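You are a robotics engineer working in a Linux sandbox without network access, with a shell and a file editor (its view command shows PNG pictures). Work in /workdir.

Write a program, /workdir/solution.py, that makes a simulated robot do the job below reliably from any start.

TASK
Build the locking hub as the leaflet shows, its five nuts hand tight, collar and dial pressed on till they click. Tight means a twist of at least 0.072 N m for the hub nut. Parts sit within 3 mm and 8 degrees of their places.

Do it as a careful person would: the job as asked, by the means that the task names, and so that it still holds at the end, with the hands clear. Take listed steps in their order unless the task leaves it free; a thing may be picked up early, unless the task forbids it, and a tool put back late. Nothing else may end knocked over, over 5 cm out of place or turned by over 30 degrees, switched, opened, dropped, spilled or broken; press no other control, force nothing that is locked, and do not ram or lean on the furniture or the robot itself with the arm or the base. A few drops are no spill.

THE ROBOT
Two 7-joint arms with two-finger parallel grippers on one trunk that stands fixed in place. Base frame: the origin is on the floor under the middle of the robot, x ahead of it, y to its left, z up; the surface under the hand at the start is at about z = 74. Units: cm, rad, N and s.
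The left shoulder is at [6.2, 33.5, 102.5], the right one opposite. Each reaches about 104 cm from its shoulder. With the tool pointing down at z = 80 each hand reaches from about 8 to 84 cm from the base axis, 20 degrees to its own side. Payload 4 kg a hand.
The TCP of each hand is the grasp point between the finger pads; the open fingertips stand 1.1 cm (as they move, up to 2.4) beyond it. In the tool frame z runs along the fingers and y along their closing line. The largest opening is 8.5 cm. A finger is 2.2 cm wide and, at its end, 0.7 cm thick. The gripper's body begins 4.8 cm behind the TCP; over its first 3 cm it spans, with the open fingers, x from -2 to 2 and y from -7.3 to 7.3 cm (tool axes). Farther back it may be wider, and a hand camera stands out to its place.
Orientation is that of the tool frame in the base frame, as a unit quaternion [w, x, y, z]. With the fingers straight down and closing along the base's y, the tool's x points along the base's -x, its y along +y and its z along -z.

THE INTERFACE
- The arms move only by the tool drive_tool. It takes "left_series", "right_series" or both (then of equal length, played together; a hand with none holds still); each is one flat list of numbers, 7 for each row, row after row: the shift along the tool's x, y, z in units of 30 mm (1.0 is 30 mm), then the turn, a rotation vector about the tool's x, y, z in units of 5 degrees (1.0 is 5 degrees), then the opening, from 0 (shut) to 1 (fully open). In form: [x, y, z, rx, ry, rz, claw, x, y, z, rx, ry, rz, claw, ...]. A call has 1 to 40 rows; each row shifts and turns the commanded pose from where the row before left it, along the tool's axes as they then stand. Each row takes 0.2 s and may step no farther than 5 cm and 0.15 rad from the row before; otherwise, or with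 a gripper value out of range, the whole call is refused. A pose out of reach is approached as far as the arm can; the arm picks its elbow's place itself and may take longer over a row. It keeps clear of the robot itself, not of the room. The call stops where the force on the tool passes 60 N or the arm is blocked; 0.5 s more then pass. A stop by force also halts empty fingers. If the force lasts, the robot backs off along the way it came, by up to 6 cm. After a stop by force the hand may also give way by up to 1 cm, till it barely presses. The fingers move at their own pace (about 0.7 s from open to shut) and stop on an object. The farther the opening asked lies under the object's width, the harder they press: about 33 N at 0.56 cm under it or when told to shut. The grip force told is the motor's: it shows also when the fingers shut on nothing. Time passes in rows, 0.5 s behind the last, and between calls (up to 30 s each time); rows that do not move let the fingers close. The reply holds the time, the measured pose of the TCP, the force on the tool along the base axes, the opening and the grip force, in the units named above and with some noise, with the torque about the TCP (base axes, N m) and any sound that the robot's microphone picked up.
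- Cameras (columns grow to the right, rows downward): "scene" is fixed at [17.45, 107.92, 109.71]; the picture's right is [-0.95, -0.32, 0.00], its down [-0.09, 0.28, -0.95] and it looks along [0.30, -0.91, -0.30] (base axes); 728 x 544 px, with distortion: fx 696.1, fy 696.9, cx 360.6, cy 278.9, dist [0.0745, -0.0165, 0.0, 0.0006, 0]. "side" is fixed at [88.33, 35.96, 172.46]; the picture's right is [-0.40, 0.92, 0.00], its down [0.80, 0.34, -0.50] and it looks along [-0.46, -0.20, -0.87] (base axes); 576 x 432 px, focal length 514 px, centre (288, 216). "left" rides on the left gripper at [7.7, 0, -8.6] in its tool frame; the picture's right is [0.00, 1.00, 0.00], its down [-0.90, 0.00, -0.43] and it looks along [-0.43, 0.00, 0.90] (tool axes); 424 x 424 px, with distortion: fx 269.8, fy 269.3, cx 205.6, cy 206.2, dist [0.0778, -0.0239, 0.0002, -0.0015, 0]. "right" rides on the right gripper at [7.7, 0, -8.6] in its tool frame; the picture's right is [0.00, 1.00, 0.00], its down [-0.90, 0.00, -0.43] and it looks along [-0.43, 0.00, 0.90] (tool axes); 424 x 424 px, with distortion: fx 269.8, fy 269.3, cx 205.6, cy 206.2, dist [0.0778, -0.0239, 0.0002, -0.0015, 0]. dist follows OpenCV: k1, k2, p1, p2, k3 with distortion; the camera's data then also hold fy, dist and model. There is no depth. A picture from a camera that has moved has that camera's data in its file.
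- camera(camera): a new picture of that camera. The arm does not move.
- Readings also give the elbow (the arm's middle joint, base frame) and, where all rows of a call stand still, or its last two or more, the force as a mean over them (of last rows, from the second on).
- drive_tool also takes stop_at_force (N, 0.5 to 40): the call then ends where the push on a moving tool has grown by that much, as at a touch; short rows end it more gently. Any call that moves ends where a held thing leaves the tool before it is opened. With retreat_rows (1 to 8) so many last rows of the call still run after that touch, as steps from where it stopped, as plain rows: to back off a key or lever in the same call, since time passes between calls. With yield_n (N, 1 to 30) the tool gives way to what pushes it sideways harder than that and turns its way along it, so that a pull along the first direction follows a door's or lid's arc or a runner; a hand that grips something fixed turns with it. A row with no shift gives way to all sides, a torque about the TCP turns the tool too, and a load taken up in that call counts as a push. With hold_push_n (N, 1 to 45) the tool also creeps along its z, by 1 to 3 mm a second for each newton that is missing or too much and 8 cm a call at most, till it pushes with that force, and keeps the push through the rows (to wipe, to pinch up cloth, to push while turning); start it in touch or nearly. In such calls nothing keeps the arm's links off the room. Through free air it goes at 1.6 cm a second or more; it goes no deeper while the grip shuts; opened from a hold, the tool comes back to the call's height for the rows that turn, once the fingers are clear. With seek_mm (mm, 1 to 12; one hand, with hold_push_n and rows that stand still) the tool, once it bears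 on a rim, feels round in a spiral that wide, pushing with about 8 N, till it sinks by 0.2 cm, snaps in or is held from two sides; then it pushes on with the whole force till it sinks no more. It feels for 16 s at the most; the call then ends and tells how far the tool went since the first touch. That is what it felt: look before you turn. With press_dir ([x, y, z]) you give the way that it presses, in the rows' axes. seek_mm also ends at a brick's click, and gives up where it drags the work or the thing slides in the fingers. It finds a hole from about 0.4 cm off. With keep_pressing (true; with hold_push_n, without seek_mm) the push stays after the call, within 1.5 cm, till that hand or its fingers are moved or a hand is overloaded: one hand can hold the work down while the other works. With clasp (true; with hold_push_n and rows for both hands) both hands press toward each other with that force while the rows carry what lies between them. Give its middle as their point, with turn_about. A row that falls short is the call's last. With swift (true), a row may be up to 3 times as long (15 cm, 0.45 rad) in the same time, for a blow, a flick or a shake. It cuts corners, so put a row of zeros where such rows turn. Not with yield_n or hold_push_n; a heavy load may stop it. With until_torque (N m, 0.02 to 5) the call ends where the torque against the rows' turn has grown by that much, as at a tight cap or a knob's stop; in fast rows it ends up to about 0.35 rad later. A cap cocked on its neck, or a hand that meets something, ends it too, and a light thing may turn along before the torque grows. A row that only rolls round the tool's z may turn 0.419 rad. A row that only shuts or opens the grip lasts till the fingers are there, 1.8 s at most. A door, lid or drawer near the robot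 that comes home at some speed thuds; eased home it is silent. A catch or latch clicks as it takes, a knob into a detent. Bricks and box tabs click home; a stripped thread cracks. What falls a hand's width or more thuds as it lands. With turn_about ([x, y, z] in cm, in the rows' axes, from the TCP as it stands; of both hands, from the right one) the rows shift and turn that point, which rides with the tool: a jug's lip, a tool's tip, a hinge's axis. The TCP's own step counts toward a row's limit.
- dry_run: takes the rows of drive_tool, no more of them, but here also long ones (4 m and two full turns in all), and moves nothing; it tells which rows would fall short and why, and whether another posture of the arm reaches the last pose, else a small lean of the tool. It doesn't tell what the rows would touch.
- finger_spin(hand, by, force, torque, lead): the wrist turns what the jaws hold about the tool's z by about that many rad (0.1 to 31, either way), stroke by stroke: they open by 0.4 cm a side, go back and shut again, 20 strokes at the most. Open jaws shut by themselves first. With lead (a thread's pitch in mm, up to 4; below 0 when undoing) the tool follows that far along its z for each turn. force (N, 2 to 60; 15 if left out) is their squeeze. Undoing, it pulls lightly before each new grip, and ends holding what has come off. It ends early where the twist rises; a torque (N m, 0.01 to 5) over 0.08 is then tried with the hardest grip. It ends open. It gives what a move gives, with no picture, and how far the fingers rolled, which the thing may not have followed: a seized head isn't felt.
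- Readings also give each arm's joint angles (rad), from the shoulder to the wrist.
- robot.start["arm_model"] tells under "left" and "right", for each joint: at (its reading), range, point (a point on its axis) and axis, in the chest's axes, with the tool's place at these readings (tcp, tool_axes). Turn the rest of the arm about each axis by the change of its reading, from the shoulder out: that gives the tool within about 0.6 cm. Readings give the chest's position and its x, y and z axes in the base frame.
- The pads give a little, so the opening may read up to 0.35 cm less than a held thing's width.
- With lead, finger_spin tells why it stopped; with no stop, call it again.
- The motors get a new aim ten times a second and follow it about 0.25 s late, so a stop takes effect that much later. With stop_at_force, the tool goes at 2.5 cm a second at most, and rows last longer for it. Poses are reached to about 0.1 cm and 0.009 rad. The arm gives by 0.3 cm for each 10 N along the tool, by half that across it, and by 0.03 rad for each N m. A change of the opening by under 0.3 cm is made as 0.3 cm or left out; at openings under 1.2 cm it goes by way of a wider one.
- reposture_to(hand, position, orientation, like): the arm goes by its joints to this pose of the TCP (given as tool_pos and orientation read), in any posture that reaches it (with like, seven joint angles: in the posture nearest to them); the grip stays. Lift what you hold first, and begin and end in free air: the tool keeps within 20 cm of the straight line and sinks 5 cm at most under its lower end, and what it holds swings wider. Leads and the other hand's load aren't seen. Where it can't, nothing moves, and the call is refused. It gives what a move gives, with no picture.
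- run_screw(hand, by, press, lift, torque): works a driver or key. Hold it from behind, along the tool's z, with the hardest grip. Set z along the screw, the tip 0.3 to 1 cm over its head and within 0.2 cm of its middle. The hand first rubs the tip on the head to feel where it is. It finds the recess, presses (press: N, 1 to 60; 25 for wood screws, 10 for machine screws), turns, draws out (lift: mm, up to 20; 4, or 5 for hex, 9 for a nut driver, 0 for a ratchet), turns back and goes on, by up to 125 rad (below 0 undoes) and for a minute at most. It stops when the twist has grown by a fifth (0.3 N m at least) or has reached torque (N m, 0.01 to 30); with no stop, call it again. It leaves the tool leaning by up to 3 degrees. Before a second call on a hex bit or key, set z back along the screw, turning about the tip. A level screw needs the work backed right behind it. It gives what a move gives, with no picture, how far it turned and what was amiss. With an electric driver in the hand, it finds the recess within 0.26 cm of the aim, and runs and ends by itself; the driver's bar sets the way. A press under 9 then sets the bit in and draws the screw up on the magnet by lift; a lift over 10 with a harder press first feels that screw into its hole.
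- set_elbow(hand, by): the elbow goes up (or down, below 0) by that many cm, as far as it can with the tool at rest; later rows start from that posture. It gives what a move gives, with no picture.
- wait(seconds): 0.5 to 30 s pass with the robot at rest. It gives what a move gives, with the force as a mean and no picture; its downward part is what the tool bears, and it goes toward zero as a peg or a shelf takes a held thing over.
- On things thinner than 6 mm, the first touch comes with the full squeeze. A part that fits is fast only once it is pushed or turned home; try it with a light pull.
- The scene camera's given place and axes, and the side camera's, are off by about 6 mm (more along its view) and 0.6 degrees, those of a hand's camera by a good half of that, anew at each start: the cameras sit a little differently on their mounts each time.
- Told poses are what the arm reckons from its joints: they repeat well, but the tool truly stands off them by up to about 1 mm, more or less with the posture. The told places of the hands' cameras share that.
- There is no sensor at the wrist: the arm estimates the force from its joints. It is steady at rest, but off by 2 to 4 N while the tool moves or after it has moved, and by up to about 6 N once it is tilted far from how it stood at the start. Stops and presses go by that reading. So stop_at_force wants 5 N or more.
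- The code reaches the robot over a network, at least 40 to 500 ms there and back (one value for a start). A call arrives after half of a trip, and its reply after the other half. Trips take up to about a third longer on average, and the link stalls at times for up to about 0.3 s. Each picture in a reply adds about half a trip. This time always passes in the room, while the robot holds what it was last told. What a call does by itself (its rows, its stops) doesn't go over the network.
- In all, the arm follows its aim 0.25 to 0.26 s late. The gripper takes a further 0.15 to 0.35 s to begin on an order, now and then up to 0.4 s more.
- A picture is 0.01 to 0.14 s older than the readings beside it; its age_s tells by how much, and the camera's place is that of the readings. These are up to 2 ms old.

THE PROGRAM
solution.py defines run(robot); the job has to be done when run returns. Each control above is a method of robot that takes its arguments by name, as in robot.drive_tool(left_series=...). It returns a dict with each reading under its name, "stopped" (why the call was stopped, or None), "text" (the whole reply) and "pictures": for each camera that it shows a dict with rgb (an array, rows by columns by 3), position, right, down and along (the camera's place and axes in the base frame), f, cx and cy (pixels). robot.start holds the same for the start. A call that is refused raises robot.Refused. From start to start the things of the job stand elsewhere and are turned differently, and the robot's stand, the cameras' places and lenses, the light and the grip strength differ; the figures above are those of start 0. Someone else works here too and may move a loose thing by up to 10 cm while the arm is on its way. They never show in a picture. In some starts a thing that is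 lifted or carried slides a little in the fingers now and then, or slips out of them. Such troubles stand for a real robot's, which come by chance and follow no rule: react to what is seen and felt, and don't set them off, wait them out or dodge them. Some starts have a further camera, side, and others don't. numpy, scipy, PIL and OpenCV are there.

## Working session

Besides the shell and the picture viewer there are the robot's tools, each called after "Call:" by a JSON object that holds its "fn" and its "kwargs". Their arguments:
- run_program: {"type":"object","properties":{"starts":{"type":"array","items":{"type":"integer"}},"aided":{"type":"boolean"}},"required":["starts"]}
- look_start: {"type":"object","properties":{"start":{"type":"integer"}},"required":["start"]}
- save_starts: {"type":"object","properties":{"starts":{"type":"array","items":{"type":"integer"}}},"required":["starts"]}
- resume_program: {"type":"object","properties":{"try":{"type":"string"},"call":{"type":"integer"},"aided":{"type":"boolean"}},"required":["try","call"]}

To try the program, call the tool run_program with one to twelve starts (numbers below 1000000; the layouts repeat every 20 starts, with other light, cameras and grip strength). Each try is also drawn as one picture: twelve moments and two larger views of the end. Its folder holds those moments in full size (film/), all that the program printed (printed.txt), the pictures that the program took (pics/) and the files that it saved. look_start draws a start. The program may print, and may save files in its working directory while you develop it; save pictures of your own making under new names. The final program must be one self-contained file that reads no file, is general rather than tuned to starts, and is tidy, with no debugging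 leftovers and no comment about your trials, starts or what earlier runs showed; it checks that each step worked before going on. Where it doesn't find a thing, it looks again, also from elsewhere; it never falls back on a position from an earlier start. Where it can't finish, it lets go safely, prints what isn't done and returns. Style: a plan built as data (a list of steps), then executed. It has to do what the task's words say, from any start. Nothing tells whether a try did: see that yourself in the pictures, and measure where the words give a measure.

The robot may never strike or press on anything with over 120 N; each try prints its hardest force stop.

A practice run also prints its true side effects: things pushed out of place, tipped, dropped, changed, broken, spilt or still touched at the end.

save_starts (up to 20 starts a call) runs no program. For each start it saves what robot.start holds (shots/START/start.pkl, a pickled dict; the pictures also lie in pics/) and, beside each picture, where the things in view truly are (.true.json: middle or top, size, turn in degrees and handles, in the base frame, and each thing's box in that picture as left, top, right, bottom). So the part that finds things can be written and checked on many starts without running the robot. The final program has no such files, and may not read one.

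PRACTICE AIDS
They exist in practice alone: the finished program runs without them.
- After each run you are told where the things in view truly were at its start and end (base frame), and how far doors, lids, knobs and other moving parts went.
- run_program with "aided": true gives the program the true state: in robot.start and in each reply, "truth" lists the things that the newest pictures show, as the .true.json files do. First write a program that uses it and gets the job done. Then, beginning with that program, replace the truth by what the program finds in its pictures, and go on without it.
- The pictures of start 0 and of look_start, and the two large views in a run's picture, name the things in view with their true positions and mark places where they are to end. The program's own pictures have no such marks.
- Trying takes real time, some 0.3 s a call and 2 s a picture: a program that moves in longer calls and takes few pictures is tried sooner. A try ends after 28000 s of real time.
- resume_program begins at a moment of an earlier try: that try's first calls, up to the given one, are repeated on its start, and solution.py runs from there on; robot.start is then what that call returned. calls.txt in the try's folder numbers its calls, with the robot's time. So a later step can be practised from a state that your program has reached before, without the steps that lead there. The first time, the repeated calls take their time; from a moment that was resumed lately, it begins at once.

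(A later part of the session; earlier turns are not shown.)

```bash
cd /workdir && python - <<'E'
import glob, os
from PIL import Image, ImageDraw
W=Image.new('RGB',(4*424,3*424))
for i,s in enumerate(range(126,138)):
    f=sorted(glob.glob(f'runs/033_start{s}/pics/*.png'))[-1]
    im=Image.open(f).convert('RGB')
    ImageDraw.Draw(im).text((4,4),f'{s} {os.path.basename(f)}',fill=(255,255,0))
    W.paste(im,((i%4)*424,(i//4)*424))
W.save('dev/ends033.png')
E
for s in $(seq 126 137); do cmp runs/033_start$s/solution.py solution.py && echo -n "same "; done; echo; for s in $(seq 114 125); do cmp runs/031_start$s/solution.py solution.py && echo -n "same "; done; echo; for s in $(seq 114 125); do echo "== $s"; cat runs/031_start$s/printed.txt; done
```

```text
same same same same same same same same same same same same 
same same same same same same same same same same same same 
== 114
The hub is built.
== 115
The hub is built.
== 116
The hub is built.
== 117
nut onto stud 3, hand tight: the hub nut has left the fingers
nut onto stud 5, hand tight: the hub nut has left the fingers
The hub is built.
== 118
The hub is built.
== 119
drive gear onto the shaft: the drive gear is not where it was seen
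nut onto stud 1, hand tight: the hub nut has slid in the fingers
dial into the cover, till it clicks: the hub dial does not slide down
The hub is built.
== 120
nut onto stud 4, hand tight: the hub nut has slid in the fingers
The hub is built.
== 121
The hub is built.
== 122
The hub is built.
== 123
The hub is built.
== 124
clutch ring onto the gear: the clutch ring is not where it was seen
hub cover over the studs: the hub cover is not seen on its seat
The hub is built.
== 125
hub body over the studs: the hub body is not where it was seen
nut onto stud 2, hand tight: the right hand fell short
The hub is built.
```

View /workdir/dev/ends033.png

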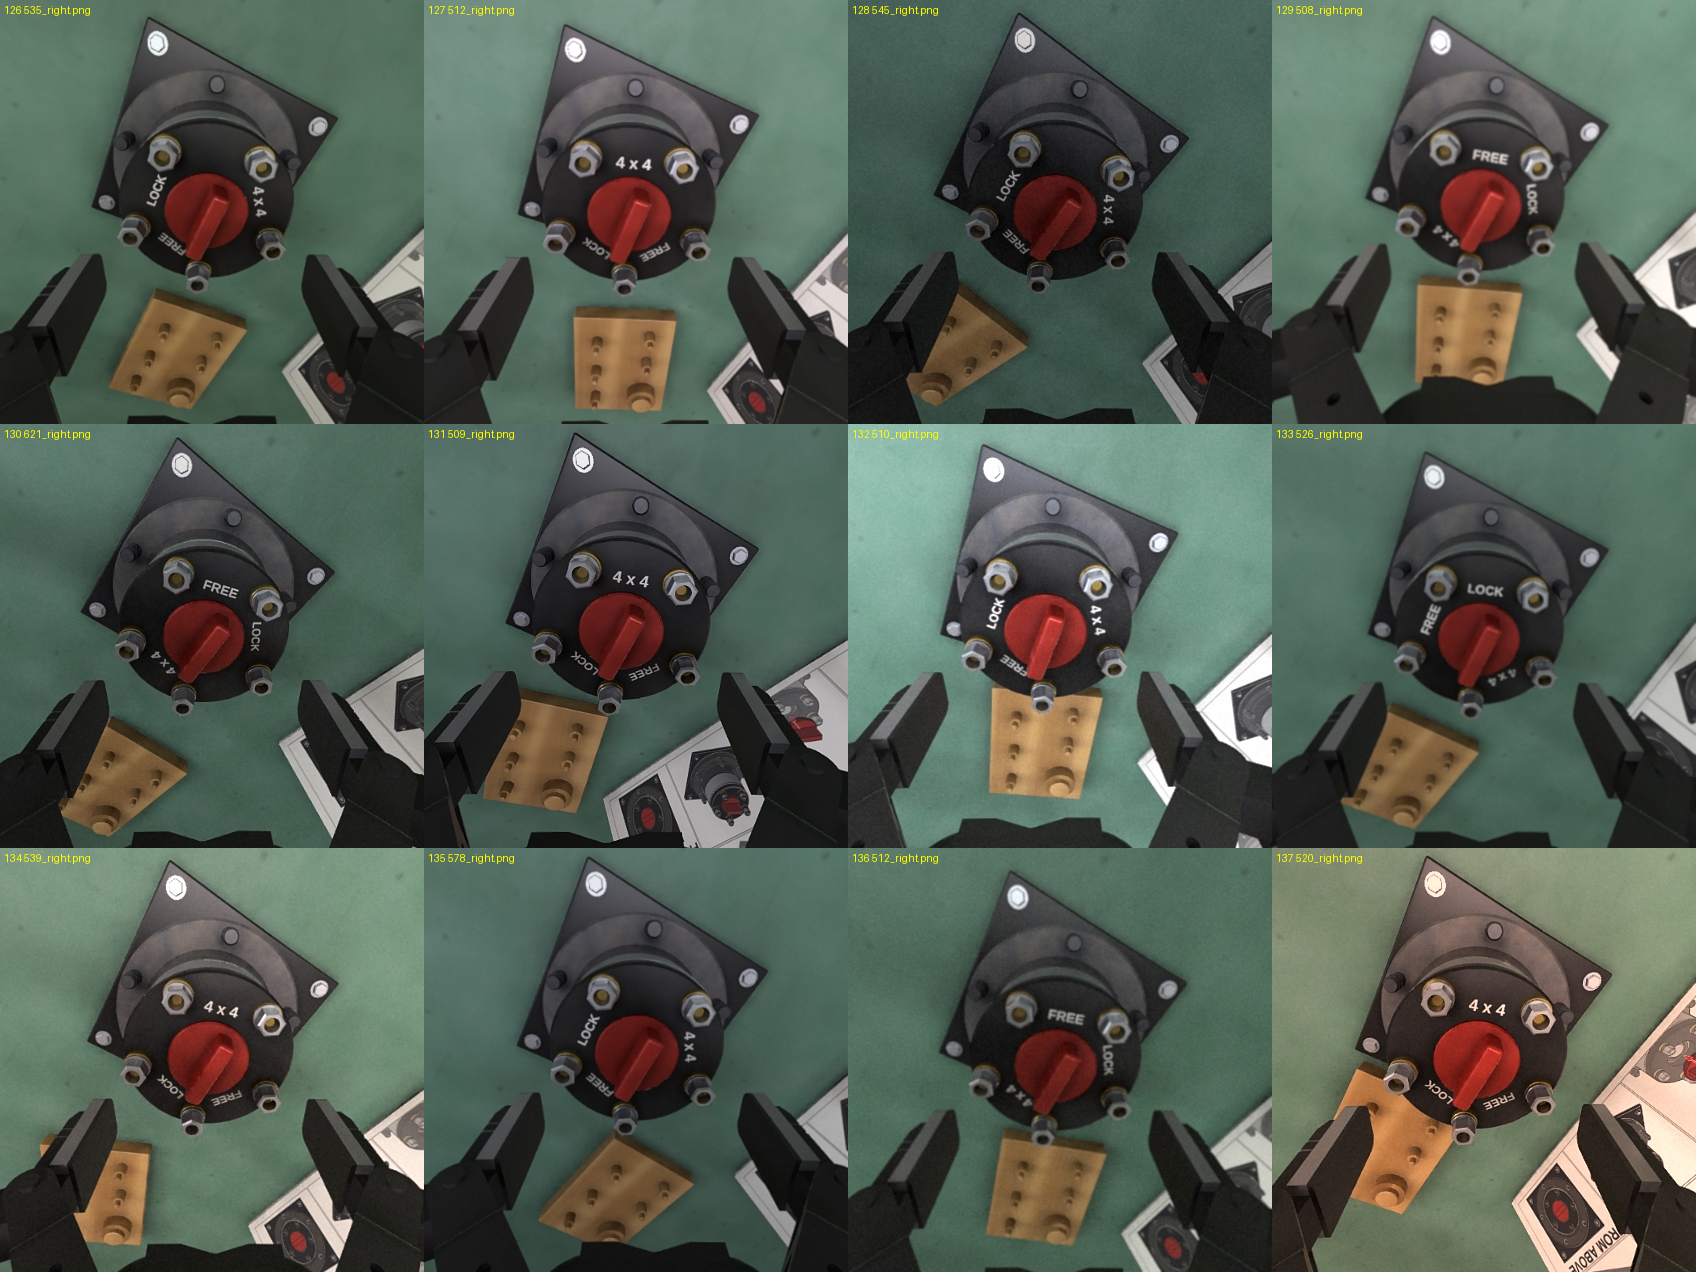

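```bash
cd /workdir && ls; ls runs | sed 's/_.*//' | uniq | tr '\n' ' '; echo; find . -iname "*leaf*" | head -20; ls runs/00[1-4]* | head -60; cat shots/0/pics/*scene.true.json 2>/dev/null | head -c 2500
```

```text
dev
pics
runs
shots
solution.py
src
src_bak0
src_bak1
src_bak2
src_bak3
src_bak4
src_bak5
start0
002 003 004 005 006 007 008 009 010 011 012 013 014 015 016 017 018 019 020 021 022 023 024 025 026 027 028 029 030 031 032 033 
./runs/002_start0/leafb2.pkl
./runs/002_start0/leaf2.pkl
./runs/002_start0/leaf1.pkl
./runs/002_start0/leaf0.pkl
./runs/002_start0/leafb1.pkl
./runs/002_start0/leafb0.pkl
./runs/003_start0/leaf2.pkl
./runs/003_start0/leaf1.pkl
./runs/003_start0/leaf4.pkl
./runs/003_start0/leaf0.pkl
./runs/003_start0/leaf3.pkl
runs/002_start0:
a0.pkl
calls.txt
film
film.png
hub0.pkl
hub1.pkl
hub2.pkl
hub3.pkl
leaf0.pkl
leaf1.pkl
leaf2.pkl
leafb0.pkl
leafb1.pkl
leafb2.pkl
part0.pkl
part1.pkl
part2.pkl
part3.pkl
part4.pkl
pics
printed.txt
rpart0.pkl
rpart1.pkl
rpart2.pkl
rpart3.pkl
solution.py

runs/003_start0:
calls.txt
film
film.png
leaf0.pkl
leaf1.pkl
leaf2.pkl
leaf3.pkl
leaf4.pkl
pics
printed.txt
solution.py

runs/004_start0:
calls.txt
film
film.png
g0.pkl
g17.pkl
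g38.pkl
g52.pkl
g64.pkl
g85.pkl
p.pkl
pics
printed.txt
solution.py
{"time_s": 0.0, "things": [{"name": "thrust washer", "centre": [55.1, -16.9, 77.2], "size": [5.2, 5.2, 0.4], "yaw": -63.0, "tilt": 0, "foot_top_z": [77.0, 77.4], "box": [369, 224, 397, 232]}, {"name": "drive gear", "centre": [60.9, 12.1, 75.2], "size": [5.6, 5.6, 2.4], "yaw": -173.0, "tilt": 0, "foot_top_z": [74.0, 76.4], "box": [277, 268, 312, 293]}, {"name": "clutch ring", "centre": [34.4, 37.8, 74.7], "size": [6.4, 6.4, 1.4], "yaw": 159.0, "tilt": 0, "foot_top_z": [74.0, 75.4], "box": [388, 357, 446, 394]}, {"name": "hub body", "centre": [55.7, 35.8, 75.7], "size": [10.7, 10.8, 3.4], "yaw": 162.0, "tilt": 0, "foot_top_z": [74.0, 77.4], "box": [209, 308, 299, 367]}, {"name": "hub cover", "centre": [39.7, 52.8, 74.6], "size": [10.7, 10.8, 1.2], "yaw": 25.0, "tilt": 0, "foot_top_z": [74.0, 75.2], "box": [269, 402, 382, 471]}, {"name": "stud spacer", "centre": [45.6, -11.2, 77.2], "size": [1.7, 1.6, 0.5], "yaw": -63.0, "tilt": 0, "foot_top_z": [77.0, 77.5], "box": [419, 236, 429, 242]}, {"name": "stud spacer", "centre": [47.8, -15.6, 77.2], "size": [1.7, 1.6, 0.5], "yaw": -63.0, "tilt": 0, "foot_top_z": [77.0, 77.5], "box": [414, 230, 423, 235]}, {"name": "stud spacer", "centre": [50.1, -20.1, 77.2], "size": [1.7, 1.6, 0.5], "yaw": -63.0, "tilt": 0, "foot_top_z": [77.0, 77.5], "box": [408, 224, 417, 228]}, {"name": "stud spacer", "centre": [50.6, -7.3, 77.2], "size": [1.7, 1.6, 0.5], "yaw": -63.0, "tilt": 0, "foot_top_z": [77.0, 77.5], "box": [387, 240, 393, 245]}, {"name": "stud spacer", "centre": [52.5, -11.2, 77.2], "size": [1.7, 1.6, 0.5], "yaw": -63.0, "tilt": 0, "foot_top_z": [77.0, 77.5], "box": [383, 233, 392, 238]}, {"name": "retaining collar", "centre": [40.3, 23.1, 74.4], "size": [3.8, 3.8, 0.8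], "yaw": -145.0, "tilt": 0, "foot_top_z": [74.0, 74.8], "box": [388, 317, 415, 333]}, {"name": "hub nut", "centre": [38.3, -2.9, 74.6], "size": [1.6, 1.5, 1.3], "yaw": 174.0, "tilt": 0, "foot_top_z": [74.0, 75.3], "box": [450, 265, 459, 275]}, {"name": "hub nut", "centre": [26.9, -15.3, 74.6], "size": [1.6, 1.5, 1.3], "yaw": 177.0, "tilt": 0, "foot_top_z": [74.0, 75.3], "box": [527, 252, 537, 262]}, {"name": "hub nut", "centre": [62.5, -8.1, 74.6], "size": [1.6, 1.5, 1.3], "yaw": 95.0, "tilt": 0, "foot_top_z": [74.0, 75.3], "box": [326, 245, 334, 254]}, {"name": "hub nut", "centre": [38.0, 16.8, 74.6], "size": [1.6, 1.5, 1.3], "yaw": -98.0, "tilt": 0, "foot_top_z": [74.0, 75.3], "box": [423, 303, 435, 316]}, {"name": "hub nut", "centre": [51.8, -29.3, 74.6
```

```bash
cd /workdir && ls runs/003_start0/pics | grep png; python - <<'E'
import glob, os
from PIL import Image, ImageDraw
fs=sorted(glob.glob('runs/003_start0/pics/*.png'))
fs=[f for f in fs if 'scene' not in f and 'side' not in f][-6:]
W=Image.new('RGB',(3*636,2*636))
for i,f in enumerate(fs):
    im=Image.open(f).convert('RGB').resize((636,636),Image.LANCZOS)
    ImageDraw.Draw(im).text((4,4),os.path.basename(f),fill=(255,0,0))
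    W.paste(im,((i%3)*636,(i//3)*636))
W.save('dev/leafcheck.png')
E
```

```text
000_left.png
000_right.png
000_scene.png
000_side.png
005_left.png
008_left.png
012_left.png
015_left.png
019_left.png
```

View /workdir/dev/leafcheck.png

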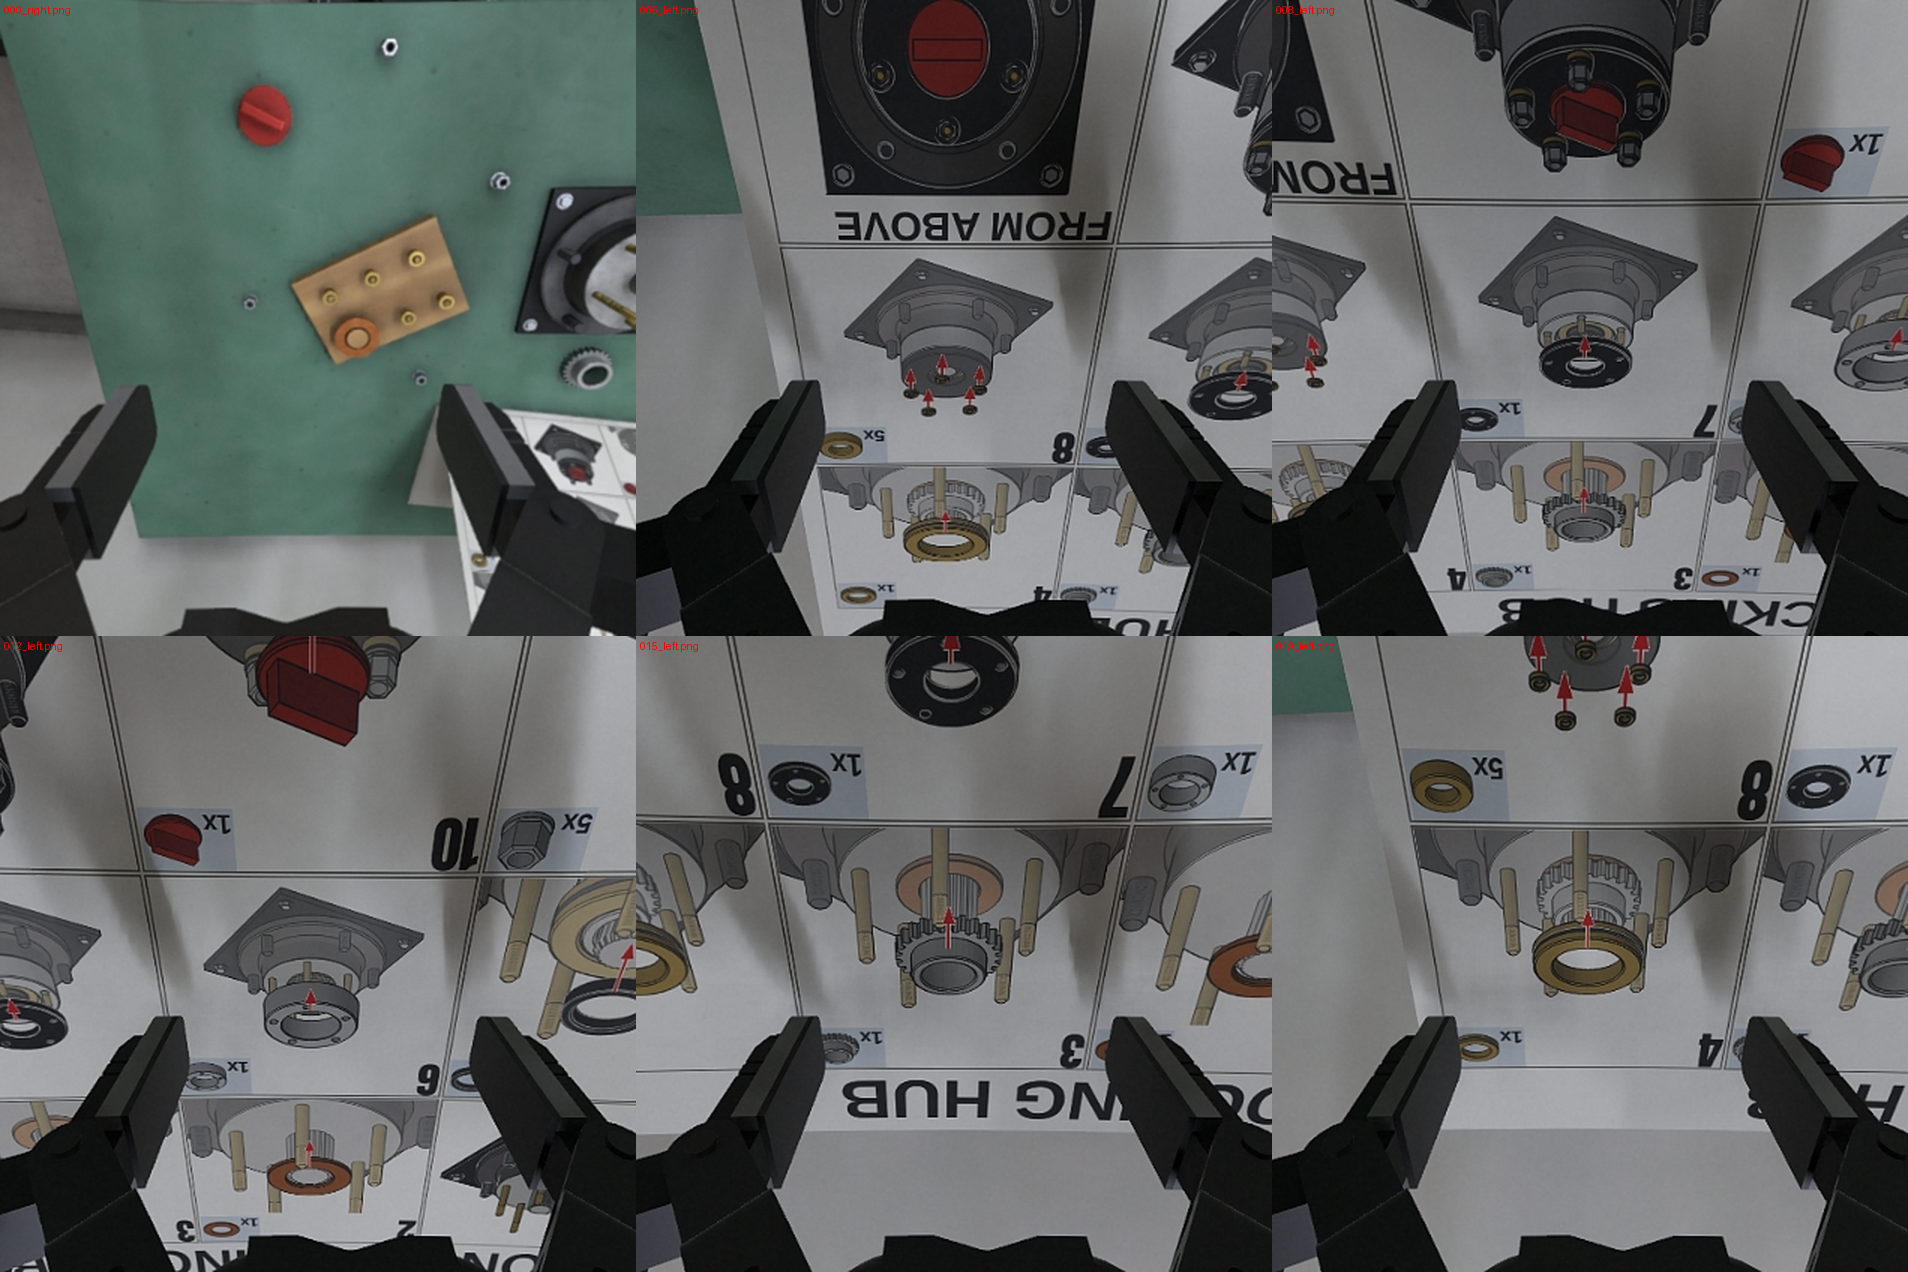

